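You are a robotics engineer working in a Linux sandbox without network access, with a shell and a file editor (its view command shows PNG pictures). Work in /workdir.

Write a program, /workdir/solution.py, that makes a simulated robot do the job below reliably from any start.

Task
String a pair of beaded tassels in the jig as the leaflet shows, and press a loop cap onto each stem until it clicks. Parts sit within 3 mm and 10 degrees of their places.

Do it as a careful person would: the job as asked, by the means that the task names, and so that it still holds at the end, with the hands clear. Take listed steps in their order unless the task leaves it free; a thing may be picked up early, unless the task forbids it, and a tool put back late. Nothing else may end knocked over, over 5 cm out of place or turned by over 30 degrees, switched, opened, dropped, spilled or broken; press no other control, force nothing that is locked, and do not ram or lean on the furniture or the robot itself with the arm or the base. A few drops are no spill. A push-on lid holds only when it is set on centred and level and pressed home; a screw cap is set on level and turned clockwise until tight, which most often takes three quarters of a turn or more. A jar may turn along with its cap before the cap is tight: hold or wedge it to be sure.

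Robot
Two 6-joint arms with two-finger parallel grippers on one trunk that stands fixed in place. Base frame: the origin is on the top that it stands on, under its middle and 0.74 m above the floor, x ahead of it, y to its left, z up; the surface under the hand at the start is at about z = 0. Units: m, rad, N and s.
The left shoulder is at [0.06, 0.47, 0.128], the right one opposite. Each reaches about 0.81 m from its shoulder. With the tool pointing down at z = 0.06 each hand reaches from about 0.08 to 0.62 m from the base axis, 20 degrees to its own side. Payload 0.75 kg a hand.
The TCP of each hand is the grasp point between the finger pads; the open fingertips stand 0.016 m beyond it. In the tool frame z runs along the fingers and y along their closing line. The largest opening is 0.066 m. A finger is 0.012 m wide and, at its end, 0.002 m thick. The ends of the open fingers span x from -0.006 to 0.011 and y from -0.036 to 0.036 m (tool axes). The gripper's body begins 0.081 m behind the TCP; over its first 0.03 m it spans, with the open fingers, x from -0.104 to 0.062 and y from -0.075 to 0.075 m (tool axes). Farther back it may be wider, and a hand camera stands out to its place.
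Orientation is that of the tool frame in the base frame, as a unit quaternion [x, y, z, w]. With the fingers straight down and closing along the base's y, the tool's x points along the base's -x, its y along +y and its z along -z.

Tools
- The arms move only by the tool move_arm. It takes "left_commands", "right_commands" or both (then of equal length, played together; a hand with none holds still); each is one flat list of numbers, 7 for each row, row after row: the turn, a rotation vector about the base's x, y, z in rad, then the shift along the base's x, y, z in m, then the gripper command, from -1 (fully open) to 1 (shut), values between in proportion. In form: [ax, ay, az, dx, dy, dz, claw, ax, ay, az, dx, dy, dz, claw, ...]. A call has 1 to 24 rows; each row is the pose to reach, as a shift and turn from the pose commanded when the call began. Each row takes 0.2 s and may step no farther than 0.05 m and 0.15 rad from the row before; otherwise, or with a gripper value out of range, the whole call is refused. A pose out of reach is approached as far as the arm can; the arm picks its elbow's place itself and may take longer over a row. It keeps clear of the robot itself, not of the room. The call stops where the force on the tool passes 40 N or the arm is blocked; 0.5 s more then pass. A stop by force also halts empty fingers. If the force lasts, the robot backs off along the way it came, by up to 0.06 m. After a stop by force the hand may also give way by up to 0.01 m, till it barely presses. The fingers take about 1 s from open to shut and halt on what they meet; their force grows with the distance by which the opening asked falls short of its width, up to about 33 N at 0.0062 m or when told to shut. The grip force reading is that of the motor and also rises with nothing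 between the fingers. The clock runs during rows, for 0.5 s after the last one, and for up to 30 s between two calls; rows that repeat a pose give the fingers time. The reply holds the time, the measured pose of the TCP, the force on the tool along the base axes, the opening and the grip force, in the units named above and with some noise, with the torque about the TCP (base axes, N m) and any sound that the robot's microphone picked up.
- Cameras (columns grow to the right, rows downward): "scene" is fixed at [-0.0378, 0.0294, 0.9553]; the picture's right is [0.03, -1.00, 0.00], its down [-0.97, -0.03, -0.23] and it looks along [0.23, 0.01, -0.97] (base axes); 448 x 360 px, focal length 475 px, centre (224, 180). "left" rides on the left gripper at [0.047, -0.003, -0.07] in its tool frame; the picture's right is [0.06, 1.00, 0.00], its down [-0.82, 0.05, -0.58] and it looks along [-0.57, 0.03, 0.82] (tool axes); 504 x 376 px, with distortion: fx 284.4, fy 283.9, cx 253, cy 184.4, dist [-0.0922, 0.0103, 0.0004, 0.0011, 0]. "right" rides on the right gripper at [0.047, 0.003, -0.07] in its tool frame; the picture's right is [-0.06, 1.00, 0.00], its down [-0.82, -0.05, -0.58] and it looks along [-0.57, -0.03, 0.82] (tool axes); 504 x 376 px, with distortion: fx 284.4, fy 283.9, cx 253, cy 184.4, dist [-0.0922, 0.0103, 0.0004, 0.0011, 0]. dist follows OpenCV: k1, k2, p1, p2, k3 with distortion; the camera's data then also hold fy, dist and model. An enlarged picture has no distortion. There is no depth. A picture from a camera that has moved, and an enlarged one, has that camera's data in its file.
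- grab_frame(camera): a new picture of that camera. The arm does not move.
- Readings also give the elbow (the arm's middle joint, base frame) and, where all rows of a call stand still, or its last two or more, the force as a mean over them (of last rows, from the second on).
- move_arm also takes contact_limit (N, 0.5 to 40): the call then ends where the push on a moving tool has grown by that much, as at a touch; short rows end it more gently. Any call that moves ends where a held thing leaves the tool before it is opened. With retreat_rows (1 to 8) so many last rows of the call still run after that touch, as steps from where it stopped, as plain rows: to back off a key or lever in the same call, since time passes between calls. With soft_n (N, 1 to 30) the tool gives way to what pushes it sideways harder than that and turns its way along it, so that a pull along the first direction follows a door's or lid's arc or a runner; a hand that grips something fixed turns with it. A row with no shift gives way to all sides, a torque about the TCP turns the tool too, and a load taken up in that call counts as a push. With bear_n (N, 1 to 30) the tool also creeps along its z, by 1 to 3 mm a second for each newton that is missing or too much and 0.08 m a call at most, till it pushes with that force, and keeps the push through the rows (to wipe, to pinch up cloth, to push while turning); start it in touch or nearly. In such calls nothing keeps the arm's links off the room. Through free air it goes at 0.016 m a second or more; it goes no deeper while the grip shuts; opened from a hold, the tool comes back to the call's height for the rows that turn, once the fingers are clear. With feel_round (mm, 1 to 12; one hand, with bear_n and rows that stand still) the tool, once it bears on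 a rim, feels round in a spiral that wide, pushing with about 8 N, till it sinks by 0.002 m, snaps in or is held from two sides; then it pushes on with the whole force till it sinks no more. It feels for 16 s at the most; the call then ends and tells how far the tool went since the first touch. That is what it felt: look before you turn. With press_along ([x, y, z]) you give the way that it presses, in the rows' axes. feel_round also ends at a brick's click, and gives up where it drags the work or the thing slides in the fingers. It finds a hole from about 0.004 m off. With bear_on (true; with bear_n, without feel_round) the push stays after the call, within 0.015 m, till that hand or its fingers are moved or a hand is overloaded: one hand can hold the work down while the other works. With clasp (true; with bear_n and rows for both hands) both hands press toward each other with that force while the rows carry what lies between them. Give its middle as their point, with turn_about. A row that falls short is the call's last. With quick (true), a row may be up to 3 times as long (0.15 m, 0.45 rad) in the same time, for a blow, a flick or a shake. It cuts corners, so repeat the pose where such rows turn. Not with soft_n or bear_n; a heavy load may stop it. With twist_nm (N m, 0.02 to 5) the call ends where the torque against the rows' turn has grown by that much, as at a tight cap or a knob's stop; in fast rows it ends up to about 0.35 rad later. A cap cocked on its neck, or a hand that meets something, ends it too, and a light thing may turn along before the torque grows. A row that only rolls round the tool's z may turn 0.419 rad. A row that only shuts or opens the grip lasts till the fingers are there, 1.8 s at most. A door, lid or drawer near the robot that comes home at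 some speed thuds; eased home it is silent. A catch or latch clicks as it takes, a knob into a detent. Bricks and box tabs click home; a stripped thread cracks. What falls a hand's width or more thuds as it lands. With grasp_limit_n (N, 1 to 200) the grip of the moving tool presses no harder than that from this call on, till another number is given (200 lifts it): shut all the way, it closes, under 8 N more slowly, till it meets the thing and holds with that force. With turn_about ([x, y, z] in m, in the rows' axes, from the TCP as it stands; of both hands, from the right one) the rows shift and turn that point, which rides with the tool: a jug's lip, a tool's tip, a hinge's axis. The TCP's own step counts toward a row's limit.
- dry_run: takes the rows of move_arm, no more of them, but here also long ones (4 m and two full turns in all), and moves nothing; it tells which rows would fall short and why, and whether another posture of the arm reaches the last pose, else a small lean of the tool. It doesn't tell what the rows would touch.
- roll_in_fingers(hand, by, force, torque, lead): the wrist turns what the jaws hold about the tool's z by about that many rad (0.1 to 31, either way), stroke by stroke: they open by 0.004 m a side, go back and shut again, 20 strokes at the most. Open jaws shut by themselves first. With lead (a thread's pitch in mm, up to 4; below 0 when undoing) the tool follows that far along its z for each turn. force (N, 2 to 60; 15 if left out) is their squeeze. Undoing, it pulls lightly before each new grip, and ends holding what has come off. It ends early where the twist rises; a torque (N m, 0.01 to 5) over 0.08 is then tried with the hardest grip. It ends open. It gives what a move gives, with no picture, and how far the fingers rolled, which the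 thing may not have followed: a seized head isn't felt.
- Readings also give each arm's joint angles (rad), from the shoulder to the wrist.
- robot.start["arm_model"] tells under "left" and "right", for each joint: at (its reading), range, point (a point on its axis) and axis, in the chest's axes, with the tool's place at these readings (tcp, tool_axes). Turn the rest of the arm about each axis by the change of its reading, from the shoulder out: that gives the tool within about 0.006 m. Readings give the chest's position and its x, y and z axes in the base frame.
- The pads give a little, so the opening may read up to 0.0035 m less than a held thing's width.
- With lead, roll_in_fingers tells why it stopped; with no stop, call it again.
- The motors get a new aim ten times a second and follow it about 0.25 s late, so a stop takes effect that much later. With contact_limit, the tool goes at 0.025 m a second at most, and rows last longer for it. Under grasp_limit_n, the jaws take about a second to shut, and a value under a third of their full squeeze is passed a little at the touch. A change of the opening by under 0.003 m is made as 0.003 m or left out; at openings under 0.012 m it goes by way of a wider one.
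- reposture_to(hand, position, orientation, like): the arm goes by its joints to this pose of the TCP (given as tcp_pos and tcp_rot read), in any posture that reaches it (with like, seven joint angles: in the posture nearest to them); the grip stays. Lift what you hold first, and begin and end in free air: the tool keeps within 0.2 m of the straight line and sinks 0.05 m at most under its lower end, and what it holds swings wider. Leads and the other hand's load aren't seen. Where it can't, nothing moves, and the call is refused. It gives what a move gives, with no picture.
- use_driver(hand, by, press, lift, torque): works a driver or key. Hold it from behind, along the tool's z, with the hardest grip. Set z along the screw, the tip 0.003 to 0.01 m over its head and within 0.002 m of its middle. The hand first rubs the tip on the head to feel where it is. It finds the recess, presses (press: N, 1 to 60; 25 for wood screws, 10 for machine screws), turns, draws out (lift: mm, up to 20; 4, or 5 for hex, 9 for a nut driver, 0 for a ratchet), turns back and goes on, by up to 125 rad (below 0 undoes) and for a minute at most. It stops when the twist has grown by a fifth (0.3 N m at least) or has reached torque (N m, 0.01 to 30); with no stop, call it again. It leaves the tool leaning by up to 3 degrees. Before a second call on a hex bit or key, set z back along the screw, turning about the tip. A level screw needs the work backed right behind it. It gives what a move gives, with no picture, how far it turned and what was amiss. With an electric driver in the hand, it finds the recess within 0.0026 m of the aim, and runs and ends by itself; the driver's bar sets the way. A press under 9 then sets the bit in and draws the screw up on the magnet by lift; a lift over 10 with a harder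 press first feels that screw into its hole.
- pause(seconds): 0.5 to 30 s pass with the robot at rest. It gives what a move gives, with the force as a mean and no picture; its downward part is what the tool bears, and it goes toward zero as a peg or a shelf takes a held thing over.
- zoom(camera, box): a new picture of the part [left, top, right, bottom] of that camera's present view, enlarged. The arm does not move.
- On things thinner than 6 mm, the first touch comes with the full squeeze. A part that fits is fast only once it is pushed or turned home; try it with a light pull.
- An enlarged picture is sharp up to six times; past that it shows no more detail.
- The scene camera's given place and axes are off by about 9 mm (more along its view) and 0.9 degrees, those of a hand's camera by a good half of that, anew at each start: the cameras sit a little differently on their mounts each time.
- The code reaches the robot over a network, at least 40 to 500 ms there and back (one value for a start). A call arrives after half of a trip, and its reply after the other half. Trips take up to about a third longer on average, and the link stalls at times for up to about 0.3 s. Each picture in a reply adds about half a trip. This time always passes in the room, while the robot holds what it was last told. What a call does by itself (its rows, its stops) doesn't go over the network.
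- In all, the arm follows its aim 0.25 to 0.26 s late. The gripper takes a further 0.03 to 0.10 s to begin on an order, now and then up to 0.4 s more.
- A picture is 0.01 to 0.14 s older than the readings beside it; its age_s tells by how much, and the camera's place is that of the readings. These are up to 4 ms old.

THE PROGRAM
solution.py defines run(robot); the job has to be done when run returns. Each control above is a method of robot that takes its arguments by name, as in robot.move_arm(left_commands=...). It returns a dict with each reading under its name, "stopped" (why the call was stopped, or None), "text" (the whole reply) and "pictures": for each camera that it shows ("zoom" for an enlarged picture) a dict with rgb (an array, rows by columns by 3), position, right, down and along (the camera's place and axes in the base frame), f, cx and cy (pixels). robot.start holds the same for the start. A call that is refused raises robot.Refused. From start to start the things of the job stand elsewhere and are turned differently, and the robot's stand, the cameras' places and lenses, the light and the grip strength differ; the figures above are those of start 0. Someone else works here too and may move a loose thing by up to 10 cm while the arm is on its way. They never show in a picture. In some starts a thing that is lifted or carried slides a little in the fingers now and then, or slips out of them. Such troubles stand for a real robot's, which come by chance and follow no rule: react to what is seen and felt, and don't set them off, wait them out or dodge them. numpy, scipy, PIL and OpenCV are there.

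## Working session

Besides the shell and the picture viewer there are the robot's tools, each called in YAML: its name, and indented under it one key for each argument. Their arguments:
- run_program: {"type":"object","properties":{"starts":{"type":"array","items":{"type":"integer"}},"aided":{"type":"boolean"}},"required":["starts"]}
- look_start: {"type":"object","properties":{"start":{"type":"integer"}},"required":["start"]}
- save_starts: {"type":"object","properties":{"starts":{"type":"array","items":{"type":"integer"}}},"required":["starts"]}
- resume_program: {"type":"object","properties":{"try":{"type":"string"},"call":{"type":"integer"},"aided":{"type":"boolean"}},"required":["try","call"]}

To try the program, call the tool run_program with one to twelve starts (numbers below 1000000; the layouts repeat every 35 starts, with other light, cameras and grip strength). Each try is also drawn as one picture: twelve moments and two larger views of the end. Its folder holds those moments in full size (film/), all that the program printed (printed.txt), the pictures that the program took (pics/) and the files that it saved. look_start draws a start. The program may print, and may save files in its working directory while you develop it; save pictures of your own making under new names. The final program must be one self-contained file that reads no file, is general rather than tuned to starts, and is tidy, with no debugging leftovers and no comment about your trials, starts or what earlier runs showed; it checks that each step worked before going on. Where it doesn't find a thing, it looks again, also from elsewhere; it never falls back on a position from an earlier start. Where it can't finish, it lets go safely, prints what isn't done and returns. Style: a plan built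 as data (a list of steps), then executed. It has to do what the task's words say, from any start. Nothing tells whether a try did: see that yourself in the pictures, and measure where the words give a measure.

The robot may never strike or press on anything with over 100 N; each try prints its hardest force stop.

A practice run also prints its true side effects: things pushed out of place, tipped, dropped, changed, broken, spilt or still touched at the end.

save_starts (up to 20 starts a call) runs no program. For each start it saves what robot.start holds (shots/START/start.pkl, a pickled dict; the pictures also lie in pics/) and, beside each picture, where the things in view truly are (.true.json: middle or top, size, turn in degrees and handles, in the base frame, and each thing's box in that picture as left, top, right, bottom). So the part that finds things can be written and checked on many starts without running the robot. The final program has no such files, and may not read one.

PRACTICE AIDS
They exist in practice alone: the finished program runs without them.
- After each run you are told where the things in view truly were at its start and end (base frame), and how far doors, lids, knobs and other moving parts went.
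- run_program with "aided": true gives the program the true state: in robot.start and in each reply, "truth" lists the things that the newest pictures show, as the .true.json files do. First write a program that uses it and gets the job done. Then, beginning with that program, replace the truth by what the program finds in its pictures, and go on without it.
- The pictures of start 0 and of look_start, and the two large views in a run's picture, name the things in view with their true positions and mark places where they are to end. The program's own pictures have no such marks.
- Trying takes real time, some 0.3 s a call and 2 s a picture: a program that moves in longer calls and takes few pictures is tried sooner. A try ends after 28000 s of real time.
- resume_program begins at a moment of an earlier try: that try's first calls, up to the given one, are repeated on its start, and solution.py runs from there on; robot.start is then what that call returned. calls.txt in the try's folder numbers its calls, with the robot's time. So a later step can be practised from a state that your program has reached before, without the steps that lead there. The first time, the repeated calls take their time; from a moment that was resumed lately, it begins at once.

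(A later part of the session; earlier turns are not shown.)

```bash
cd /workdir && cat src/a_base.py src/b_kin.py src/c_cal.py
```

```text
"""Strings a pair of beaded tassels in the jig and presses a loop cap onto each stem."""
import copy
import itertools
from collections import namedtuple

import cv2
import numpy as np
from scipy import ndimage
from scipy.sparse.csgraph import dijkstra
from scipy.spatial.transform import Rotation

MM = 0.001
DEG = np.pi / 180
X, Y, UP = np.eye(3)
HANDS = ("left", "right")


class Trouble(Exception):
    """A step did not go as it should."""


# ---------------------------------------------------------------- geometry

def norm(v):
    return np.sqrt(np.sum(np.square(v), axis=-1))


def unit(v):
    return np.asarray(v) / np.maximum(norm(v), 1e-12)[..., None]


def turn(vector):
    """Rotation matrix of a rotation vector, or a stack of them."""
    vector = np.asarray(vector, float)
    return Rotation.from_rotvec(vector.reshape(-1, 3)).as_matrix().reshape(vector.shape + (3,))


def turn_of(matrix):
    """Rotation vector of a rotation matrix."""
    return Rotation.from_matrix(matrix).as_rotvec()


def about(axis, angle):
    """Rotation matrices about the base's x (0), y (1) or z (2)."""
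    i, j = (axis + 1) % 3, (axis + 2) % 3
    matrix = np.zeros(np.shape(angle) + (3, 3))
    matrix[..., axis, axis] = 1
    matrix[..., i, i] = matrix[..., j, j] = np.cos(angle)
    matrix[..., j, i] = np.sin(angle)
    matrix[..., i, j] = -matrix[..., j, i]
    return matrix


def swing(start, end):
    """The least rotation that takes one direction to another."""
    return turn(unit(np.cross(start, end) + 1e-9 * X) * angle_between(start, end)[..., None])


def angle_between(a, b):
    return np.arccos(np.clip(np.sum(unit(a) * unit(b), axis=-1), -1, 1))


def heading(angle):
    return np.stack([np.cos(angle), np.sin(angle), np.zeros_like(angle)], -1)


def tool_axes(yaw, pitch=0.0, roll=0.0):
    """Fingers down, camera on the side away from yaw; a positive pitch lifts the camera's side."""
    return about(2, yaw) @ about(1, pitch) @ about(0, roll) @ np.diag([-1.0, 1, -1])


def grid(*ranges):
    """Every combination of the values, one a row."""
    return np.stack(np.meshgrid(*ranges, indexing="ij"), -1).reshape(-1, len(ranges))


# ---------------------------------------------------------------- arm model

JOINTS = [0, 1, 3, 4, 5, 6]
# Errors of an arm's readings: joint zeros, base turn and shift, camera turn and shift.
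ERROR_SPREAD = np.repeat([0.01, 0.04, 0.008, 0.005, 0.007, 0.004], 3)
Chain = namedtuple("Chain", "tcp tool elbow wrist axes")


class Kinematics:
    """One arm: where its motors say it is, and where that truly is."""

    def __init__(self, start, hand):
        model = start["arm_model"][hand]
        points = np.array(model["point"])[JOINTS] + start["chest position"]
        tcp = np.add(model["tcp"], start["chest position"])
        tool = Rotation.from_matrix(np.array(model["tool_axes"]).T).as_matrix()
        self.limits = np.array(model["range"])[JOINTS]
        self.shoulder = points[1]
        forward, bone = unit(np.cross(model["axis"][1], UP)), points[2] - points[1]
        self.upper_arm = np.array([bone @ forward, 0, bone[2]]) @ about(1, model["at"][1])
        self.forearm, self.hand = norm(points[4] - points[2]), norm(tcp - points[4])
        position, axes = camera_pose(start["pictures"][hand])
        self.mount = (position - tcp) @ tool, tool.T @ axes
        self.errors = np.zeros(len(ERROR_SPREAD))

    def read_chain(self, q):
        """The arm as its motors tell it, for one posture or a stack of them."""
        links = [about(2, -q[..., 0])]
        for i, (axis, sense) in enumerate([(1, 1), (1, 1), (2, -1), (1, 1), (2, -1)], 1):
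            links.append(links[-1] @ about(axis, sense * q[..., i]))
        elbow = self.shoulder + links[1] @ self.upper_arm
        wrist = elbow + links[2][..., 2] * self.forearm
        axes = [-links[0][..., 2], links[1][..., 1], links[2][..., 1],
                -links[3][..., 2], links[4][..., 1], -links[5][..., 2]]
        return Chain(wrist + links[5][..., 2] * self.hand, links[5], elbow, wrist, np.stack(axes, -2))

    def read_posture(self, tcp, tool):
        """Inverse of read_chain, with the elbow up; out of reach, the arm is stretched."""
        x, y, z = np.moveaxis(tcp - tool[..., 2] * self.hand - self.shoulder, -1, 0)
        out, upper = np.hypot(x, y), norm(self.upper_arm)
        crook = np.arctan2(self.upper_arm[0], self.upper_arm[2])
        cosine = (out ** 2 + z ** 2 - upper ** 2 - self.forearm ** 2) / (2 * upper * self.forearm)
        bend = np.arccos(np.clip(cosine, -1, 1))
        rise = np.arctan2(out, z) - np.arctan2(self.forearm * np.sin(bend), upper + self.forearm * np.cos(bend))
        m = about(1, -rise - bend) @ about(2, -np.arctan2(y, x)) @ tool
        return np.stack([-np.arctan2(y, x), rise - crook, bend + crook,
                         -np.arctan2(m[..., 1, 2], m[..., 0, 2]), np.arccos(np.clip(m[..., 2, 2], -1, 1)),
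                         -np.arctan2(m[..., 2, 1], -m[..., 2, 0])], -1)

    def base(self):
        lean = turn(self.errors[6:9])
        return lean, self.shoulder + self.errors[9:12] - lean @ self.shoulder

    def chain(self, q):
        """The arm as it truly is."""
        (lean, shift), read = self.base(), self.read_chain(q + self.errors[:6])
        tcp, elbow, wrist = (point @ lean.T + shift for point in (read.tcp, read.elbow, read.wrist))
        return Chain(tcp, lean @ read.tool, elbow, wrist, read.axes @ lean.T)

    def posture(self, tcp, tool):
        """Joint readings that truly put the tool at a pose."""
        lean, shift = self.base()
        return self.read_posture((tcp - shift) @ lean, lean.T @ tool) - self.errors[:6]

    def carry(self, rotation, shift):
        """Expresses the arm in another frame."""
        lean = rotation @ self.base()[0]
        self.errors[9:12] = rotation @ (self.shoulder + self.errors[9:12]) + shift - self.shoulder
        self.errors[6:9] = turn_of(lean)

    def camera_in_tool(self):
        return self.mount[0] + self.errors[15:18], turn(self.errors[12:15]) @ self.mount[1]

    def camera_twists(self, q):
        """Turn and shift of the camera for a unit of each error."""
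        chain, none, each = self.chain(q), np.zeros((3, 3)), np.eye(3)
        position = chain.tcp + chain.tool @ self.camera_in_tool()[0]
        pivots = np.array([self.shoulder] * 2 + [chain.elbow] + [chain.wrist] * 3)
        return np.vstack([np.c_[chain.axes, np.cross(chain.axes, position - pivots)],
                          np.c_[each, np.cross(each, position - self.shoulder)], np.c_[none, each],
                          np.c_[chain.tool.T, none], np.c_[none, chain.tool.T]])


# ---------------------------------------------------------------- pictures

# Corners of a finger in the tool's axes, y counted outward from half the opening; the tip first.
FINGER = np.array([(8.7, 0, 15.3), (-1, 0, 16), (8.7, 1.7, 15.3), (-1, 1.7, 16), (-29, 6, -50), (22, 5, -40),
                   (-26, 26, -42), (19, 23, -32), (30, 6, -50), (30, 28, -50), (-29, 28, -55)]) * MM


def finger_points(corners, side, opening):
    return (corners + Y * opening / 2) * [1, side, 1]


def camera_pose(picture):
    axes = np.c_[picture["right"], picture["down"], picture["along"]]
    return np.array(picture["position"], float), Rotation.from_matrix(axes).as_matrix()


def sample(image, pixels):
    """Bilinear values at rows of pixels; zero outside."""
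    return cv2.remap(image, pixels.astype(np.float32), None, cv2.INTER_LINEAR)


class View:
    """A picture of a hand's camera, free of distortion, with the camera's true pose."""

    def __init__(self, picture, kinematics, opening):
        self.kinematics, self.opening = kinematics, opening
        self.rgb, self.f = np.ascontiguousarray(picture["rgb"]), float(picture["f"])
        self.centre = np.array([picture["cx"], picture["cy"]]) - 0.5
        if picture.get("dist") is not None:
            lens = self.lens()
            lens[1, 1] = picture.get("fy", self.f)
            maps = cv2.initUndistortRectifyMap(lens, np.array(picture["dist"], float), None, self.lens(),
                                               self.rgb.shape[1::-1], cv2.CV_32FC1)
            self.rgb = cv2.remap(self.rgb, *maps, cv2.INTER_CUBIC, borderMode=cv2.BORDER_REPLICATE)
        position, axes = camera_pose(picture)
        tool = axes @ kinematics.mount[1].T
        self.q = kinematics.read_posture(position - tool @ kinematics.mount[0], tool)
        self.place()

    def place(self):
        self.tcp, self.tool = self.kinematics.chain(self.q)[:2]
        position, axes = self.kinematics.camera_in_tool()
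        self.position, self.axes = self.tcp + self.tool @ position, self.tool @ axes

    def in_tool(self):
        """The same view with the tool's axes as its frame."""
        view = copy.copy(self)
        view.tcp, view.tool = np.zeros(3), np.eye(3)
        view.position, view.axes = self.kinematics.camera_in_tool()
        return view

    def lens(self):
        return np.array([[self.f, 0, self.centre[0]], [0, self.f, self.centre[1]], [0, 0, 1]])

    def depth(self, points):
        return (points - self.position) @ self.axes[:, 2]

    def pixels(self, points):
        local = (points - self.position) @ self.axes
        return self.centre + self.f * local[..., :2] / np.maximum(local[..., 2:], MM)

    def rays(self, pixels):
        flat = (np.asarray(pixels, float) - self.centre) / self.f
        return unit(np.concatenate([flat, np.ones_like(flat[..., :1])], -1) @ self.axes.T)

    def shift_rates(self, points):
        """Pixels that each point moves for a unit of shift along x, y and z."""
        local = (points - self.position) @ self.axes
        rates = self.axes.T[:2] - local[:, :2, None] / local[:, 2:, None] * self.axes[:, 2]
        return rates * self.f / local[:, 2:, None]

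    def free(self, margin):
        """1 where no finger hides the picture."""
        mask = np.ones(self.rgb.shape[:2], np.uint8)
        for side in (-1, 1):
            corners = self.pixels(self.tcp + finger_points(FINGER, side, self.opening) @ self.tool.T)
            hull = cv2.convexHull(np.round(corners).astype(np.int32))
            cv2.fillConvexPoly(mask, hull, 0)
            cv2.polylines(mask, [hull], True, 0, 1 + int(2 * margin * self.f / 0.09))
        return mask

    def shows(self, points, margin=2 * MM):
        return sample(self.free(margin), self.pixels(np.reshape(points, (1, -1, 3))))[0] > 0


# ---------------------------------------------------------------- calibration

def picture_features(view):
    grey = cv2.cvtColor(view.rgb, cv2.COLOR_RGB2GRAY)
    sift = cv2.SIFT_create(700, contrastThreshold=0.015, enable_precise_upscale=True)
    keys, codes = sift.detectAndCompute(grey, view.free(5 * MM))
    if len(keys) < 2:
        return np.zeros((0, 2)), np.zeros((0, 128), np.float32)
    return np.array([key.pt for key in keys]), np.sqrt(codes / codes.sum(1, keepdims=True))


def matched_features(views):
    """Rows of: first view, its feature, second view, its feature. Also each view's features."""
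    features = [picture_features(view) for view in views]
    matches = []
    for i, j in itertools.combinations(range(len(views)), 2):
        likeness = features[i][1] @ features[j][1].T
        if min(likeness.shape) < 2:
            continue
        best, top = likeness.argmax(1), np.partition(likeness, -2, axis=1)
        mutual = likeness.argmax(0)[best] == np.arange(len(best))
        matches += [(i, k, j, best[k])
                    for k in np.flatnonzero(mutual & (1 - top[:, -1] < 0.6 * (1 - top[:, -2])))]
    return np.array(matches), [spots for spots, _ in features]


def feature_tracks(matches, spots):
    """Joins matches into tracks; gives the track, the view and the pixel of each sighting."""
    group = {}
    for i, a, j, b in matches:
        joined = group.get((i, a), {(i, a)}) | group.get((j, b), {(j, b)})
        if len({view for view, _ in joined}) == len(joined):
            group.update(dict.fromkeys(joined, joined))
    tracks = {id(members): members for members in group.values()}.values()
    rows = np.array([(n, i, *spots[i][k]) for n, track in enumerate(tracks) for i, k in track])
    return rows[:, 0].astype(int), rows[:, 1].astype(int), rows[:, 2:]


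def sum_by(index, values, count):
    total = np.zeros((count,) + values.shape[1:])
    np.add.at(total, index, values)
    return total


def find_fingertips(views):
    """Rows of a view, a fingertip in the tool's axes and its pixel, from views of one camera."""
    grey = np.percentile([view.rgb.mean(2) for view in views], 85, axis=0).astype(np.float32)
    view, found = views[0], []
    for side in (-1, 1):
        tip = finger_points(FINGER[0], side, view.opening)
        left, top = np.round(view.pixels(view.tcp + view.tool @ tip)).astype(int) - 45
        around = grey[top:top + 90, left:left + 90]
        rows, columns = np.nonzero(around < np.percentile(around, [2, 90]).mean())
        corner = np.argmin(rows + 0.6 * side * columns)
        guess = np.float32([[[left + columns[corner], top + rows[corner]]]])
        found.append((view, tip, cv2.cornerSubPix(grey, guess, (7, 7), (-1, -1), (3, 30, 0.01))[0, 0]))
    return found


def adjust(arms, views, track, seen_in, pixel, tolerance, fingertips):
    """One step of bundle adjustment over the errors of both arms.

    Returns the points and the misfit of each sighting in pixels, both before the step."""
    count, size = track.max() + 1, len(ERROR_SPREAD)
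    members = [np.flatnonzero(seen_in == i) for i in range(len(views))]
    rays, origins = np.zeros((len(track), 3)), np.zeros((len(track), 3))
    for view, rows in zip(views, members):
        rays[rows], origins[rows] = view.rays(pixel[rows]), view.position
    off = np.eye(3) - rays[:, :, None] * rays[:, None, :]
    points = np.linalg.solve(sum_by(track, off, count) + 1e-9 * np.eye(3),
                             sum_by(track, off @ origins[..., None], count))[..., 0]
    misfit, by_point = np.zeros((len(track), 2)), np.zeros((len(track), 2, 3))
    by_error = np.zeros((len(track), 2, 2 * size))
    for view, rows in zip(views, members):
        seen = points[track[rows]]
        ahead = (view.depth(seen) > 0.1) & (view.depth(seen) < 1.0)
        misfit[rows] = np.where(ahead[:, None], view.pixels(seen) - pixel[rows], 1e3)
        by_point[rows] = view.shift_rates(seen) * ahead[:, None, None]
        twists = view.kinematics.camera_twists(view.q)
        motion = np.cross(twists[:, :3], (seen - view.position)[:, None]) + twists[:, 3:]
        first = arms.index(view.kinematics) * size
        by_error[rows, :, first:first + size] = -by_point[rows] @ motion.transpose(0, 2, 1)
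    worst = np.zeros(count)
    np.maximum.at(worst, track, norm(misfit))
    weight = (1 / (1 + (worst[track] / tolerance) ** 2) / max(0.5, tolerance / 2))[:, None, None]
    by_point, by_error = by_point * weight, by_error * weight
    weighted, transposed = misfit[..., None] * weight, by_point.transpose(0, 2, 1)
    loose = np.linalg.inv(sum_by(track, transposed @ by_point, count) + np.eye(3))
    by_error -= by_point @ (loose @ sum_by(track, transposed @ by_error, count))[track]
    rows, values = [by_error.reshape(-1, 2 * size)], [weighted.ravel()]
    for n, arm in enumerate(arms):
        block = np.eye(2 * size)[n * size:(n + 1) * size]
        rows.append(block / ERROR_SPREAD[:, None])
        values.append(arm.errors / ERROR_SPREAD)
    for view, in_tool, found in fingertips:
        tip = (view.tcp + view.tool @ in_tool)[None]
        twists = view.kinematics.camera_twists(view.q)[12:18]
        motion = np.cross(twists[:, :3], tip - view.position) + twists[:, 3:]
        first = arms.index(view.kinematics) * size + 12
        rows.append(np.zeros((2, 2 * size)))
        rows[-1][:, first:first + 6] = -3 * view.shift_rates(tip)[0] @ motion.T
        values.append(3 * (view.pixels(tip)[0] - found))
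    rows, values = np.vstack(rows), np.concatenate(values)
    step = np.linalg.solve(rows.T @ rows, -rows.T @ values)
    for n, arm in enumerate(arms):
        arm.errors += step[n * size:(n + 1) * size]
    for view in views:
        view.place()
    return points, norm(misfit)


def calibrate(arms, views):
    """Finds the errors of the arms' readings from features that several views share.

    Returns the features' places and how many sightings of each arm agree with the result."""
    fingertips = [tip for arm in arms for tip in find_fingertips([v for v in views if v.kinematics is arm])]
    matches, spots = matched_features(views)
    track, seen_in = np.repeat(np.arange(len(matches)), 2), matches[:, [0, 2]].ravel()
    pixel = np.array([spots[i][k] for i, k in matches.reshape(-1, 2)])
    for tolerance in (20, 12, 8, 5, 3, 2, 1.5, 1):
        _, misfit = adjust(arms, views, track, seen_in, pixel, tolerance, fingertips)
    track, seen_in, pixel = feature_tracks(matches[misfit.reshape(-1, 2).max(1) < 1.5], spots)
    for tolerance in (2, 1, 0.8, 0.8, 0.8):
        points, misfit = adjust(arms, views, track, seen_in, pixel, tolerance, fingertips)
    good = misfit < 1
    agreeing = [sum(good[seen_in == i].sum() for i, view in enumerate(views) if view.kinematics is arm)
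                for arm in arms]
    return points[np.bincount(track, good) >= 3], agreeing
```

```bash
cd /workdir && cat src/c_fit.py src/c_things.py
```

```text
# ---------------------------------------------------------------- fitting shapes to pictures

Pose = namedtuple("Pose", "position axes")
Fit = namedtuple("Fit", "position axes score doubt")


def circle(radius, z=0.0, lean=0.0, least=-2.0, count=16, x=0.0):
    """A rim, in mm, that shows where the camera's direction meets its leaning normal by least."""
    out = heading(np.arange(count) * 2 * np.pi / count)
    return np.c_[(out * radius + [x, 0, z]) * MM, np.cross(UP, out),
                 UP * np.cos(lean * DEG) + out * np.sin(lean * DEG), np.full(count, least), np.zeros(count)]


def upturned(edges):
    return edges * ([1, -1, -1] * 3 + [1, 1])


def revolved(profile):
    """Points of a convex body turned from a profile of radii and heights in mm."""
    return np.vstack([circle(radius, z, count=36)[:, :3] for radius, z in profile])


def arc(radius, height, first, last, middle=0.0):
    angles = np.linspace(first, last, 2 + int((last - first) / 11)) * DEG
    return list(zip(radius * np.cos(angles), middle + height * np.sin(angles)))


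class Shape:
    """Convex bodies, which show by their outlines, and edges.

    An edge's row holds a point, the tangent, a normal, how much that must face the camera,
    and the radius of the wire whose side it is."""

    def __init__(self, bodies, edges=(), spacing=1.2 * MM):
        self.bodies, self.edges, self.spacing = bodies, np.vstack([np.zeros((0, 11)), *edges]), spacing
        self.points = np.vstack([*bodies, self.edges[:, :3]])
        self.extent, self.radius = norm(self.points).max(), norm(self.points[:, :2]).max()

    def outline(self, pose, view):
        """Points on the edges that a view shows, and their normals in its picture."""
        edges = self.edges
        points = pose.position + edges[:, :3] @ pose.axes.T
        rays, tangents = unit(view.position - points), edges[:, 3:6] @ pose.axes.T
        points = points + unit(np.cross(tangents, rays)) * edges[:, 10:]
        shown = np.sum(rays * (edges[:, 6:9] @ pose.axes.T), 1) > edges[:, 9]
        points, tangents = [points[shown]], [tangents[shown]]
        for body in self.bodies:
            body = pose.position + body @ pose.axes.T
            hull = cv2.convexHull(view.pixels(body).astype(np.float32), returnPoints=False)[:, 0]
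            loop = body[np.r_[hull, hull[0]]]
            steps = np.diff(loop, axis=0)
            way = np.r_[0, np.cumsum(norm(np.cross(steps, unit(loop[1:] - view.position))))]
            marks = np.arange(self.spacing / 2, way[-1], self.spacing)
            points.append(np.stack([np.interp(marks, way, column) for column in loop.T], 1))
            tangents.append(steps[np.searchsorted(way, marks) - 1])
        points, tangents = np.vstack(points), np.vstack(tangents)
        flat = np.einsum("nij,nj->ni", view.shift_rates(points), tangents)
        return points, unit(flat[:, ::-1] * [1, -1])


def patch(view, point, radius, held=False):
    """The surroundings of a point as a view of their own, with a field of their edges.

    The field holds the cosine and sine of twice each edge's direction, times its strength."""
    own, along = copy.copy(view), unit(point - view.position)
    distance, right = norm(point - view.position), unit(np.cross(view.axes[:, 1], along))
    sharpness = view.f / view.depth(point)
    own.scale = min(1.6 * sharpness, 6 / MM, 200 / radius)
    size = 2 * int(radius * own.scale) + 1
    own.axes, own.f = np.c_[right, np.cross(along, right), along], own.scale * distance
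    own.centre, own.point, own.held = np.full(2, size // 2, float), point, held
    warp = view.lens() @ view.axes.T @ own.axes @ np.linalg.inv(own.lens())
    flags = cv2.INTER_CUBIC | cv2.WARP_INVERSE_MAP
    smooth = cv2.GaussianBlur(view.rgb, (0, 0), max(0.3, 0.4 * sharpness / own.scale))
    own.rgb = cv2.warpPerspective(smooth, warp, (size, size), flags=flags, borderMode=cv2.BORDER_REPLICATE)
    free = np.ones(view.rgb.shape[:2], np.uint8) if held else view.free(0.7 * MM)
    own.open = cv2.warpPerspective(free, warp, (size, size), flags=cv2.WARP_INVERSE_MAP)
    channels = np.float32([[0.33, 0.34, 0.33], [1, -1, 0], [0.5, 0.5, -1]])
    tones = cv2.GaussianBlur(cv2.transform(np.log(own.rgb + np.float32(25)), channels), (0, 0), 1.0)
    dx, dy = (cv2.Sobel(tones, cv2.CV_32F, *order, scale=1 / 8) for order in ((1, 0), (0, 1)))
    twice = np.dstack([(dx * dx - dy * dy).sum(2), 2 * (dx * dy).sum(2)])
    strength, angle = np.sqrt(norm(twice)), np.arctan2(twice[..., 1], twice[..., 0]) / 2
    here = np.indices((size, size))[::-1].transpose(1, 2, 0)
    step = np.dstack([np.cos(angle), np.sin(angle)])
    crest = (strength >= sample(strength, here + step)) & (strength >= sample(strength, here - step))
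    weight = crest * own.open * strength ** 2 / (strength ** 2 + 0.014 ** 2) * np.abs(step).max(2)
    own.field = (unit(twice) * weight[..., None]).astype(np.float32)
    return own


def nearest_edges(view, pixels, normals, width):
    """For each pixel: how far along its normal a like edge lies, and how surely there is one."""
    offsets = np.linspace(-2.5, 2.5, 2 * int(2.5 * width + 2) + 1) * width
    found = sample(view.field, pixels[:, None] + offsets[:, None] * normals[:, None])
    twice = np.c_[normals[:, 0] ** 2 - normals[:, 1] ** 2, 2 * normals[:, 0] * normals[:, 1]]
    likeness = np.maximum(np.einsum("nki,ni->nk", found, twice), 0) ** 3 / (np.sum(found ** 2, -1) + 1e-6)
    likeness *= np.exp(-0.5 * (offsets / width) ** 2) * (offsets[1] - offsets[0])
    total = likeness.sum(1)
    return likeness @ offsets / (total + 1e-6), np.minimum(total, 1)


def fit(shape, guess, patches, widths=(1.2, 0.8, 0.6, 0.4, 0.3, 0.25, 0.25), leeway=(4 * MM, 20 * DEG)):
    """Draws a shape onto the edges in the patches, looking for them within each width (mm) in turn.

    leeway tells how far the guess may be off, in shift and in turn, as one number or three."""
    position, axes = guess[:2]
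    spread = np.r_[np.broadcast_to(leeway[0], 3), np.broadcast_to(leeway[1], 3), [0.3 * MM] * 2 * len(patches)]
    slips = np.zeros((len(patches), 2))
    for width in widths:
        strayed = np.r_[position - guess.position, turn_of(axes @ guess.axes.T), slips.ravel()]
        rows, values, found, sought = [np.diag(1 / spread)], [-strayed / spread], 0, 1e-6
        for n, view in enumerate(patches):
            points, normals = shape.outline(Pose(position, axes), view)
            pixels = view.pixels(points) + slips[n] * view.scale
            reach = max(width * MM * view.scale, 1.0)
            offsets, surety = nearest_edges(view, pixels, normals, reach)
            rates = np.einsum("ni,nij->nj", normals, view.shift_rates(points))
            row = np.zeros((len(points), len(spread)))
            row[:, :6] = np.c_[rates, np.cross(points - position, rates)]
            row[:, 6 + 2 * n:8 + 2 * n] = normals * view.scale
            weight = np.sqrt(surety) / reach
            rows.append(row * weight[:, None])
            values.append(1.2 * offsets * weight)
            found += surety.sum()
            sought += np.maximum(sample(view.open, pixels[None]), 0.3).sum()
        rows = np.vstack(rows)
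        doubt = np.linalg.inv(rows.T @ rows)
        step = doubt @ (rows.T @ np.concatenate(values))
        position, axes, slips = position + step[:3], turn(step[3:6]) @ axes, slips + step[6:].reshape(-1, 2)
    return Fit(position, axes, found / sought, np.sqrt(np.diag(doubt)[:6]))


def search(shape, patches, orientations, leeway, keep=5):
    """The likeliest poses, among the orientations, near the point that the patches surround."""
    centre = patches[0].point
    shifts = grid(*[np.linspace(-reach, reach, 1 + 2 * min(8, int(reach / (0.7 * MM)))) for reach in leeway])
    scores = np.zeros((len(orientations), len(shifts)))
    for view in patches:
        shrink = min(1.0, 2 / MM / view.scale, 50 / (shape.extent * view.scale))
        field = cv2.resize(cv2.GaussianBlur(view.field, (0, 0), 1.2 / shrink), None, fx=shrink, fy=shrink)
        half = int(1.3 * shape.extent * view.scale * shrink) + 2
        field = cv2.copyMakeBorder(field, half, half, half, half, cv2.BORDER_CONSTANT)
        places = ((view.pixels(centre + shifts) + 0.5) * shrink - 0.5)[None]
        for row, axes in zip(scores, orientations):
            points, normals = shape.outline(Pose(centre, axes), view)
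            spots = np.clip(np.round((view.pixels(points) - view.pixels(centre)) * shrink), -half, half)
            template = np.zeros((2 * half + 1, 2 * half + 1, 2), np.float32)
            np.add.at(template, tuple((half + spots.astype(int)).T[::-1]),
                      np.c_[normals[:, 0] ** 2 - normals[:, 1] ** 2, 2 * normals[:, 0] * normals[:, 1]])
            row += sample(cv2.matchTemplate(field, template, cv2.TM_CCORR), places)[0] / shrink / len(points)
    return [Pose(centre + shifts[scores[i].argmax()], orientations[i]) for i in np.argsort(-scores.max(1))[:keep]]


def best_fit(shape, guesses, patches, **options):
    return max((fit(shape, guess, patches, **options) for guess in guesses), key=lambda found: found.score)


def directions(count, lowest=-1.0):
    """Orientations whose z axes spread evenly from straight up down to a height of lowest."""
    z = np.linspace(1, lowest, count)
    return swing(UP, heading(np.arange(count) * 2.39996) * np.sqrt(1 - z ** 2)[:, None] + UP * z[:, None])


# ---------------------------------------------------------------- the things

def bore(z, depth=1.2):
    """The rims of the countersunk hole in a top face."""
    return [circle(3.1, z, 0, 0.15), circle(1.9, z - depth, -15, 0.6)]


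def bead(profile, edges):
    """A shape with two like ends, from its upper half."""
    return Shape([revolved(profile + [(r, -z) for r, z in profile])], edges + [upturned(e) for e in edges])


def wire(edges, thickness):
    """Both sides of a wire that runs along some edges."""
    return [edges + np.eye(11)[10] * side * thickness / 2 * MM for side in (-1, 1)]


def standing(ring, z):
    """A flat ring set up in the plane of x and z, without the part that is sunk in its holder."""
    ring = ring[:, [0, 2, 1, 3, 5, 4, 6, 8, 7, 9, 10]]
    return ring[ring[:, 2] > 0.8 * ring[:, 2].min()] + np.eye(11)[2] * z * MM


def rod(length):
    """The end of a stem, with its origin at the tip, which counts more than its sides."""
    end = revolved(arc(1.2, 1.2, -90, 90, -1.2))
    return Shape([np.vstack([end, end - UP * length]), end, end], spacing=0.4 * MM)


def block(size, edges=()):
    """A box with its origin in the middle of its top."""
    corners = np.array([(1, 1, 0), (-1, 1, 0), (-1, -1, 0), (1, -1, 0)]) * size / 2
    rim = [[*(a + (b - a) * share), *unit(b - a), *UP, 0, 0]
           for a, b in zip(corners, np.roll(corners, 1, 0)) for share in np.linspace(0.05, 0.95, 25)]
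    return Shape([np.vstack([corners, corners - UP * size[2]])], [np.array(rim), *edges], 8 * MM)


BOARD_SIZE, PIN_PITCH, PIN_TOP = np.array([164, 164, 8]) * MM, 56 * MM, 15 * MM
JIG_SIZE, SOCKET_OFFSET = np.array([170, 70, 40]) * MM, 50 * MM
LEAFLET_SIZE = np.array([0.3, 0.42, 0.31])
TASSEL_LENGTH, SOCKET_DEPTH = 164 * MM, 26 * MM

BOARD = block(BOARD_SIZE)
JIG = block(JIG_SIZE, [circle(radius, 1.5, 0, 0, 24, x) for radius in (14.4, 17.2) for x in (-50, 50)])
SOCKET = Shape([], [circle(radius, 1.5, 0, 0, 48) for radius in (14.4, 17.2)])
TASSEL = Shape([revolved([(13, -23), (11.5, 10)]), revolved([(8.8, 17), (11.3, 24.4), (10, 31.2)]),
                revolved([(1.2, 43), (1.2, 132.2), (0.6, 133)])], [circle(10, 31.2, 20, 0)], 2 * MM)
BELL = Shape([revolved(arc(12.8, 16.4, 0, 76, -7.6))], bore(8, 1.5) + [upturned(circle(12.8, 7.6, 0, 0))])
BALL = bead(arc(13, 12.2, 0, 70), bore(11.3))
SPACER = bead([(9.6, 0), (8.9, 3.9), (3.1, 4.6)], bore(4.6) + [circle(8.9, 3.9, 50, -0.3, 32)])
DRUM = bead([(10.2, 6), (7, 11)], bore(11) + [circle(7, 11, 25, -0.1, 24), *wire(circle(10, 6, 80, 0.1, 24), 1)])
PEARL = bead(arc(8.5, 8.5, 0, 55.5), bore(7) + [circle(4.8, 7, 15, 0.1)])
CAP = Shape([revolved([(6.1, -7), (6.4, -6.5), (6.4, 3.8), (4, 7)])],
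            [circle(4, 7, 20, 0.1), upturned(circle(6.2, 7, 0, 0))])
LOOPED_CAP = Shape(CAP.bodies, [CAP.edges, *wire(standing(circle(4.1, count=24), 11.4), 1.8)])

# width: across the jaws; hold: how far up its axis it is gripped; foot: how far its lower face lies under
# its origin; rise: how much it adds to the string; two_ended: either end may lead.
Kind = namedtuple("Kind", "name colour shape width hold foot rise two_ended")
KINDS = {name: Kind(name, colour, shape, *np.multiply(sizes, MM), two_ended)
         for name, colour, shape, sizes, two_ended in [
             ("tassel", "pink", TASSEL, (2.4, 87, 31, 62.2), False),
             ("bell cap", "brass", BELL, (25, -3, 8, 15.8), False),
             ("silk ball", "pink", BALL, (26, 0, 11.3, 22.6), True),
             ("stone spacer", "plain", SPACER, (18.5, 0, 4.5, 9), True),
             ("drum bead", "green", DRUM, (20.5, 0, 11, 22), True),
             ("pearl", "plain", PEARL, (17, 0, 7, 14), True),
             ("loop cap", "brass", CAP, (12.8, 0, 7, 0), False),
             ("spare bead", "other", BALL, (26, 0, 11.5, 23), True)]}


def tints(rgb):
    """Lightness, red over green and green over blue, as logarithms."""
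    r, g, b = np.moveaxis(np.log(rgb + np.float32(4)), -1, 0)
    return np.stack([(r + g + b) / 3 - np.log(124), r - g, g - b], -1)


def colour_masks(tint):
    red, yellow = tint[..., 1], tint[..., 2]
    masks = {"pink": (red > 0.5) & (yellow < -0.1), "green": (red < -0.25) & (yellow > 0),
             "brass": (np.abs(red - 0.2) < 0.25) & (yellow > 0.5)}
    masks["other"] = (np.hypot(red, yellow) > 0.55) & ~np.any(list(masks.values()), 0)
    return masks
```

```bash
cd /workdir && cat src/c_u_scene.py src/d_arm.py src/e_room.py
```

```text
# ---------------------------------------------------------------- the table from above

class Overview:
    """What several views agree on at one height, as a picture from above with the table made grey."""

    def __init__(self, views, z, pitch):
        self.z, self.pitch, self.corner = z, pitch, np.array([-0.08, -0.56])
        self.size = int(0.66 / pitch), int(1.12 / pitch)
        self.ground = self.points(np.indices(self.size).transpose(1, 2, 0))
        self.layers = np.full((len(views), *self.size, 3), 255, np.uint8)
        for layer, view in zip(self.layers, views):
            pixels = view.pixels(self.ground)
            shown = (sample(view.free(3 * MM), pixels) > 0) & (norm(self.ground - view.position) < 0.48)
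            colours = sample(view.rgb, pixels)[shown].astype(np.float32)
            if len(colours) > 100:
                layer[shown] = np.minimum(colours * 120 / table_colour(colours[::7]), 254)
        self.tint = tints(median_shown(self.layers, 120))

    def points(self, cells):
        flat = self.corner + np.asarray(cells) * self.pitch
        return np.concatenate([flat, np.full_like(flat[..., :1], self.z)], -1)

    def at(self, image, points):
        cells = np.round((points[..., :2] - self.corner) / self.pitch).astype(int)
        return image[tuple(np.moveaxis(np.clip(cells, 0, np.subtract(self.size, 1)), -1, 0))]

    def disc(self, radius):
        return cv2.getStructuringElement(cv2.MORPH_ELLIPSE, (2 * round(radius / self.pitch) + 1,) * 2)

    def peaks(self, image, least, apart):
        """Cells of the highest points, best first."""
        top, cells = (image >= cv2.dilate(image, self.disc(apart))) & (image > least), []
        for cell in np.argwhere(top)[np.argsort(-image[top])]:
            if all(norm(cell - other) * self.pitch > apart for other in cells):
                cells.append(cell)
        return cells

    def wooden_blocks(self, size, dark):
        """Rough poses of light or dark wooden rectangles, best first."""
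        red, yellow = self.tint[..., 1], self.tint[..., 2]
        wood = ((red > 0.1) & (red < 0.5) & (yellow > 0.05) & (yellow < 0.5)).astype(np.float32)
        wood *= np.where((red > yellow) == dark, 1, 0.4).astype(np.float32)
        half = int(0.75 * size[0] / self.pitch)
        around = np.pad(np.indices((2 * half + 1,) * 2).transpose(1, 2, 0) - half, [(0, 0), (0, 0), (0, 1)])
        angles, scores = np.arange(0, 180, 4) * DEG, []
        for angle in angles:
            beyond = (np.abs(around @ about(2, angle) * self.pitch) - size / 2)[..., :2].max(2)
            inside, border = beyond < 0, (beyond >= 0) & (beyond < 12 * MM)
            scores.append(cv2.filter2D(wood, -1, np.float32(inside / inside.sum() - 0.7 * border / border.sum())))
        best = np.argmax(scores, 0)
        return [Pose(self.points(cell) * [1, 1, 0] + UP * size[2], about(2, angles[best[tuple(cell)]]))
                for cell in self.peaks(np.max(scores, 0), 0.2, 0.05)]

    def glints(self):
        """How much, in most views, the grey round a cell changes in every direction, as on a small plain thing."""
        layers = []
        for rgb in self.layers:
            tint = cv2.GaussianBlur(tints(rgb), (0, 0), 0.8 * MM / self.pitch)
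            shown = cv2.erode(np.float32(rgb[..., 0] < 255), self.disc(4 * MM))
            grey = cv2.erode(np.float32(norm(tint[..., 1:]) < 0.2), self.disc(1.5 * MM)) * shown
            dx, dy = (np.tanh(8 * slope * MM / self.pitch) * grey for slope in np.gradient(tint[..., 0]))
            xx, yy, xy = (cv2.GaussianBlur(a * b, (0, 0), 5 * MM / self.pitch) for a, b in ((dx, dx), (dy, dy), (dx, dy)))
            least = np.sqrt(np.maximum((xx + yy) / 2 - np.hypot((xx - yy) / 2, xy), 0))
            layers.append(np.where(cv2.erode(shown, self.disc(4 * MM)) > 0, np.minimum(least * 500, 254), 255))
        return cv2.GaussianBlur(median_shown(np.uint8(layers)[..., None], 0)[..., 0] / np.float32(100), (0, 0), 1)


def median_shown(layers, otherwise):
    """The median of some pictures, in which 255 stands for not shown."""
    count = (layers[..., :1] < 255).sum(0)
    middle = np.take_along_axis(np.sort(layers, axis=0), count[None] // 2 % len(layers), 0)[0]
    return np.where(count > 0, middle, otherwise).astype(np.uint8)


def table_colour(colours):
    tint = norm(tints(colours)[:, 1:])
    return np.median(colours[tint <= np.percentile(tint, 40)], axis=0) + 1


def best_views(views, points, count):
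    """The views that show the most of some points, the nearest first."""
    shares = [view.shows(points).mean() for view in views]
    ranked = sorted(zip(shares, views), key=lambda pair: norm(points.mean(0) - pair[1].position) - pair[0])
    return [view for share, view in ranked[:count] if share > 0.4]


def fit_block(shape, rough, views):
    near = best_views(views, rough.position + shape.edges[::5, :3] @ rough.axes.T, 6)
    if not near:
        return Fit(*rough, 0, np.ones(6))
    patches = [patch(view, rough.position, 1.3 * shape.extent) for view in near]
    guesses = search(shape, patches, about(2, np.arange(-6, 7, 2) * DEG) @ rough.axes, [0.014, 0.014, 0.012], 2)
    return best_fit(shape, guesses, patches, widths=(3, 2, 2, 1.5, 1, 1, 0.7, 0.5), leeway=(5 * MM, 3 * DEG))


def find_jig(views):
    fits = [fit_block(JIG, rough, views) for rough in Overview(views, JIG_SIZE[2], 3 * MM).wooden_blocks(JIG_SIZE, True)[:4]]
    fits = [found for found in fits if found.score > 0.3]
    if not fits:
        raise Trouble("the jig is not to be seen")
    return max(fits, key=lambda found: found.score)


def level(arms, views):
    """Turns and shifts each arm's frame till the table is at z = 0 and both agree on the jig."""
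    boards = Overview(views, BOARD_SIZE[2], 3 * MM).wooden_blocks(BOARD_SIZE, False)[:2]
    jig, motions = find_jig(views), []
    for arm in arms:
        own = [view for view in views if view.kinematics is arm]
        board = min(boards, key=lambda pose: norm(pose.position - arm.shoulder), default=None)
        rows, values = [np.diag(np.repeat([1 / 0.02, 1 / 0.01], 3))], [np.zeros(6)]
        for shape, rough, top, weights in ((BOARD, board, BOARD_SIZE[2], UP), (JIG, jig, JIG_SIZE[2], np.ones(3))):
            found = rough and fit_block(shape, Pose(*rough[:2]), own)
            for corner in shape.bodies[0][:4] if found and found.score > 0.3 else ():
                seen, wanted = found.position + found.axes @ corner, rough.position + rough.axes @ corner
                rows.append(np.c_[np.cross(np.eye(3), seen).T, np.eye(3)] * weights[:, None] / MM)
                values.append((np.r_[wanted[:2], top] - seen) * weights / MM)
        motion = np.linalg.lstsq(np.vstack(rows), np.concatenate(values), rcond=None)[0]
        arm.carry(turn(motion[:3]), motion[3:])
        motions.append(motion)
    for view in views:
        view.place()
    return np.mean(motions, 0)


Box = namedtuple("Box", "position axes half")


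def box_distance(box, points):
    beyond = np.abs((points - box.position) @ box.axes) - box.half
    return norm(np.maximum(beyond, 0)) + np.minimum(beyond.max(-1), 0)


def solid(pose, size):
    return Box(pose.position - UP * size[2], pose.axes, size * [0.5, 0.5, 1])


def find_leaflet(features, overview):
    """The space of the leaflet and its stand: its plane from its features, its ends from its white foot."""
    points = features[features[:, 2] > 0.035]
    if len(points) < 12:
        raise Trouble("the leaflet is not to be seen")
    trios = points[np.random.default_rng(0).integers(len(points), size=(3000, 3))]
    normals = unit(np.cross(trios[:, 1] - trios[:, 0], trios[:, 2] - trios[:, 0]))
    on = np.abs(np.einsum("nki,ni->nk", points - trios[:, :1], normals)) < 4 * MM
    points = points[on[np.argmax(on.sum(1) * (np.abs(np.abs(normals[:, 2]) - 0.5) < 0.2))]]
    normal = np.linalg.svd(points - points.mean(0))[2][2]
    normal *= np.sign(normal[2])
    along = unit(np.cross(UP, normal))
    axes = np.c_[normal, along, np.cross(normal, along)]
    foot = points.mean(0) - axes[:, 2] * points[:, 2].mean() / axes[2, 2]
    foot = foot + np.arange(-0.5, 0.5, 2 * MM)[:, None] * along
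    light = overview.at(overview.tint[..., 0], foot[:, None] + np.arange(-16, 22, 2)[:, None] * MM * normal)
    white = np.clip(light[:, :10].max(1) - np.median(light[:, 12:], 1), 0, 0.3)
    middle = foot[ndimage.uniform_filter1d(white, round(LEAFLET_SIZE[1] / (2 * MM))).argmax()]
    return Box(middle + axes @ (LEAFLET_SIZE * [-0.5, 0, 0.5]), axes, LEAFLET_SIZE / 2 + [10 * MM, 8 * MM, 0])


def find_clutter(overview, blocks):
    """Distance from each cell to large things that are neither table nor one of the blocks."""
    odd = (norm(overview.tint[..., 1:]) > 0.3) | (overview.tint[..., 0] < -0.6)
    for box in blocks:
        odd &= box_distance(box, overview.ground * [1, 1, 0]) > 12 * MM
    odd = cv2.morphologyEx(odd.astype(np.uint8), cv2.MORPH_CLOSE, overview.disc(3 * MM))
    odd = cv2.morphologyEx(odd, cv2.MORPH_OPEN, overview.disc(19 * MM))
    return cv2.distanceTransform(1 - odd, cv2.DIST_L2, 5) * overview.pitch


# ---------------------------------------------------------------- arm control

WIDEST = 66 * MM
# How far each joint's aim has to lead before friction lets it follow.
FRICTION = np.array([2.5, 12, 6.5, 1.5, 3, 3]) / 1000


class Arm:
    """Moves one arm by its joints and takes its camera's pictures."""

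    def __init__(self, robot, hand):
        self.robot, self.hand = robot, hand
        self.side = 1 if hand == "left" else -1
        self.kinematics = Kinematics(robot.start, hand)
        self.read(robot.start)
        self.camera = View(robot.start["pictures"][hand], self.kinematics, self.opening)
        self.distortion = robot.start["pictures"][hand]["dist"][0]
        self.aim, self.sag, self.slack = self.q.copy(), np.zeros(6), np.zeros(6)
        self.jaws, self.load = WIDEST, None

    def read(self, reply):
        tool = Rotation.from_quat(reply[f"{self.hand}_tcp_rot"]).as_matrix()
        self.q = self.kinematics.read_posture(np.array(reply[f"{self.hand}_tcp_pos"]), tool)
        self.opening = reply[f"{self.hand}_opening"]

    def pose(self):
        return Pose(*self.kinematics.chain(self.q)[:2])

    def spheres(self):
        """Spheres, in the tool's axes, that cover the hand and what it holds."""
        if self.load:
            return np.vstack([hand_spheres(self.opening), load_spheres(*self.load)])
        return hand_spheres(max(self.jaws, self.opening))

    def lead(self):
        return self.sag + FRICTION * self.slack

    def rows(self, route, pace=1.0):
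        """Aims, row by row, that take the arm through the route's postures despite sag and friction."""
        posts, paces = [self.aim], []
        for here, goal in zip([self.q, *route], route):
            self.slack += (np.sign(goal - here) - self.slack) * np.minimum(np.abs(goal - here) / 0.002, 1)
            posts += [here + self.lead(), goal + self.lead()]
            paces += [1.0, pace]
        posts = np.array(posts)
        tcp, tool = self.kinematics.read_chain(np.linspace(posts[:-1], posts[1:], 7))[:2]
        shift, twist = norm(np.diff(tcp, axis=0)), norm(np.diff(tool, axis=0).reshape(6, -1, 9)) / np.sqrt(2)
        cost = np.max([shift.max(0) / 0.0078, twist.max(0) / 0.0235, np.abs(np.diff(posts, axis=0)).max(1) / 0.22], 0)
        cost = np.r_[0, np.cumsum(cost / paces + 1e-6)]
        count = int(np.ceil(cost[-1] + 0.5))
        marks = cost[-1] * np.minimum(np.arange(1, count + 2) / (count - 0.5), 1)
        return list(np.array([np.interp(marks, cost, joint) for joint in posts.T]).T)

    def commands(self, rows):
        start, chain = self.kinematics.read_chain(self.aim), self.kinematics.read_chain(np.array(rows))
        claw = np.full(len(rows), np.clip(1 - 2 * self.jaws / WIDEST, -1, 1))
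        return np.c_[turn_of(chain.tool @ start.tool.T), chain.tcp - start.tcp, claw].ravel().tolist()

    def line(self, goal):
        """Postures along the straight way from the present pose to another."""
        here = self.pose()
        shift, twist = goal.position - here.position, turn_of(goal.axes @ here.axes.T)
        count = 1 + int(max(norm(shift) / 0.012, norm(twist) / 0.1))
        shares = np.arange(1, count + 1)[:, None] / count
        return list(self.kinematics.posture(here.position + shares * shift, turn(shares * twist) @ here.axes))

    def follow(self, route, pace=1.0):
        """Goes through free air."""
        follow_together({self: route}, pace)

    def lift(self, height, pace=0.5):
        self.follow(self.line(shifted(self.pose(), UP * height)), pace)

    def glide(self, goal, pace, **options):
        """Goes straight to a pose, perhaps in touch with something."""
        return play({self: self.rows(self.line(goal), pace)}, **options)

    def settle(self, goal, point, tolerance, pace=0.25, tries=5):
        """Goes straight to a pose and mends it till a point of the tool is near enough to its place."""
        for _ in range(tries):
            self.follow(self.line(goal), pace)
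            if norm(self.miss(goal, point) / tolerance) < 1:
                break

    def miss(self, goal, point):
        here = self.pose()
        return here.position - goal.position + (here.axes - goal.axes) @ point

    def set_jaws(self, width, **options):
        self.jaws = width
        return play({self: [self.aim]}, **options)

    def sight(self, q):
        """The view that the camera would have in a posture."""
        view = copy.copy(self.camera)
        view.q, view.opening = q, self.opening
        view.place()
        return view

    def look(self):
        return View(self.robot.grab_frame(camera=self.hand)["pictures"][self.hand], self.kinematics, self.opening)

    def zoom(self, point, radius):
        """An enlarged view of a point's surroundings."""
        view, size = self.sight(self.q), np.array(self.camera.rgb.shape[1::-1])
        off = np.clip(view.pixels(point), 0, size) - view.centre
        middle = view.centre + off * (1 + self.distortion * np.sum(np.square(off / view.f)))
        span = size * np.clip(2 * radius * view.f / max(view.depth(point), MM) / size[1], 1 / 6, 0.9)
        corner = np.clip(middle - span / 2, 0, size - span)
        reply = self.robot.zoom(camera=self.hand, box=[int(v) for v in (*corner, *(corner + span))])
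        return View(reply["pictures"]["zoom"], self.kinematics, self.opening)


def play(rows, **options):
    """Plays rows of aims on one arm or both; returns the last reply."""
    count = max(map(len, rows.values()))
    rows = {arm: own + [own[-1]] * (count - len(own)) for arm, own in rows.items()}
    for first in range(0, count, 24):
        batch = {arm: own[first:first + 24] for arm, own in rows.items()}
        lists = {f"{arm.hand}_commands": arm.commands(own) for arm, own in batch.items()}
        reply = next(iter(rows)).robot.move_arm(**lists, **options)
        for arm, own in batch.items():
            arm.read(reply)
            arm.aim = arm.q + arm.lead() if reply["stopped"] else own[-1]
        if reply["stopped"]:
            break
    return reply


def follow_together(routes, pace=1.0):
    """Takes one arm or both through free air, and learns their sag from where they come to rest."""
    reply = play({arm: arm.rows(route, pace) for arm, route in routes.items()})
    if reply["stopped"]:
        raise Trouble(f"the arm was stopped: {reply['stopped']}")
    for arm, route in routes.items():
        arm.sag += (0.6 if len(route) == 1 and pace < 0.5 else 1) * (arm.aim - arm.q - arm.lead())


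# ---------------------------------------------------------------- keeping clear

def finger_spheres():
    rows = []
    for back in (1, 5, 11, 19, 30, 46, 66, 82):
        radius = min(0.75 + 0.21 * back, 14)
        rows += [(x, radius, 15.8 - back, radius + 0.08 * back)
                 for x in np.linspace(-1 - 0.41 * back + radius, 8.7 + 0.3 * back - radius, 3)]
    return np.array(rows) * MM


# Spheres (x, y, z, radius) that cover the hand in the tool's axes, each with a margin.
FINGER_SPHERES = finger_spheres()
BODY_SPHERES = np.array([(x, y, -90, 22) for x in (-10, 10) for y in (-62, -32, 0, 32, 62)]
                        + [(53, 0, -86, 24), (36, 0, -104, 28), (-70, 0, -118, 34), (-102, 0, -118, 36)]
                        + [(0, 0, z, 52) for z in (-130, -165, -200)]) * MM
# Upright cylinders (x, y, radius, top): the robot's mast and the arms' feet.
ROBOT_COLUMNS = [(0.01, 0, 0.06, 1.0), (0.06, 0.47, 0.075, 0.17), (0.06, -0.47, 0.075, 0.17),
                 (0.06, 0.47, 0.11, 0.025), (0.06, -0.47, 0.11, 0.025)]
CLUTTER_HEIGHT = 40 * MM


def hand_spheres(opening):
    fingers = [(FINGER_SPHERES + [0, opening / 2, 0, 0]) * [1, side, 1, 1] for side in (-1, 1)]
    return np.vstack([*fingers, BODY_SPHERES])


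class Obstacles:
    """What an arm has to keep clear of at one moment."""

    def __init__(self, room, arm, columns):
        self.room, self.kinematics = room, arm.kinematics
        self.boxes, self.columns = room.boxes(), np.array(columns, np.float32)

    def distance(self, points):
        x, y, z = np.moveaxis(points.astype(np.float32)[..., None], -2, 0)
        aside = np.hypot(x - self.columns[:, 0], y - self.columns[:, 1]) - self.columns[:, 2]
        above = z - self.columns[:, 3]
        least = (np.hypot(np.maximum(aside, 0), np.maximum(above, 0)) + np.minimum(np.maximum(aside, above), 0)).min(-1)
        clutter = np.hypot(self.room.overview.at(self.room.clutter, points), np.maximum(z[..., 0] - CLUTTER_HEIGHT, 0))
        return np.min([least, clutter, z[..., 0]] + [box_distance(box, points) for box in self.boxes], 0)

    def clearance(self, q, spheres):
        """For each posture, the least gap round the hand's spheres and the forearm."""
        chain = self.kinematics.chain(q)
        hand = chain.tcp[:, None] + spheres[:, :3] @ chain.tool.transpose(0, 2, 1)
        forearm = np.linspace(chain.wrist, chain.elbow, 6, axis=1)[:, 1:]
        return (self.distance(np.concatenate([hand, forearm], 1)) - np.r_[spheres[:, 3], [0.055] * 5]).min(1)

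    def strain(self, q):
        """A cost that grows near the ends of the joints' useful ranges, and is endless beyond them."""
        lowest = np.maximum(self.kinematics.limits[:, 0] + 0.08, [-2, -9, 0.5, -9, 0.25, -9])
        spare = np.minimum(q - lowest, np.minimum(self.kinematics.limits[:, 1] - 0.06, [2, 9, 9, 9, 9, 9]) - q)
        return np.where(spare.min(-1) > 0, np.sum((0.12 / (np.abs(spare) + 0.04)) ** 2, -1), np.inf)

    def route(self, start, goal, spheres, margin=12 * MM):
        """Postures by which to reach a goal: the shortest clear way through some raised postures."""
        ends, chance = self.kinematics.chain(np.array([start, goal])), np.random.default_rng(0)
        posts = [np.array([start, goal])]
        for rise in (0.025, 0.06, 0.11, 0.18):
            between = start + np.linspace(0, 1, 5)[:, None] * (goal - start)
            for strayed in (between, *between + chance.normal(size=(4, 5, 6)) * [0.2, 0.2, 0.2, 0.3, 0.3, 0.4]):
                chain = self.kinematics.chain(strayed)
                posts.append(self.kinematics.posture(chain.tcp + UP * rise, chain.tool))
        posts = np.vstack(posts)
        gaps = self.clearance(posts, spheres)

        def is_clear(q, gap):
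            away = norm(self.kinematics.chain(q).tcp[:, None] - ends.tcp)
            return gap > np.minimum(margin, (gaps[:2] - MM + margin * away / 0.12).min(1))

        posts = posts[(np.arange(len(posts)) < 2) | np.isfinite(self.strain(posts)) & is_clear(posts, gaps)]
        tcp = self.kinematics.chain(posts).tcp
        lengths = np.hypot(norm(tcp[:, None] - tcp), 0.25 * norm(posts[:, None] - posts)) + 0.01
        checked = set()
        while True:
            before, path = dijkstra(lengths, indices=1, return_predecessors=True)[1], [0]
            while path[-1] > 1 or len(path) == 1:
                path.append(before[path[-1]])
            if path[-1] < 0:
                if margin > 4 * MM:
                    return self.route(start, goal, spheres, margin / 2)
                raise Trouble("there is no clear way")
            for a, b in set(zip(path, path[1:])) - checked:
                q = np.linspace(posts[a], posts[b], 2 + int(lengths[a, b] / 0.008))
                checked.add((a, b))
                if not is_clear(q, self.clearance(q, spheres)).all():
                    lengths[a, b] = lengths[b, a] = np.inf
                    break
            else:
                return list(posts[path[1:]])
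```

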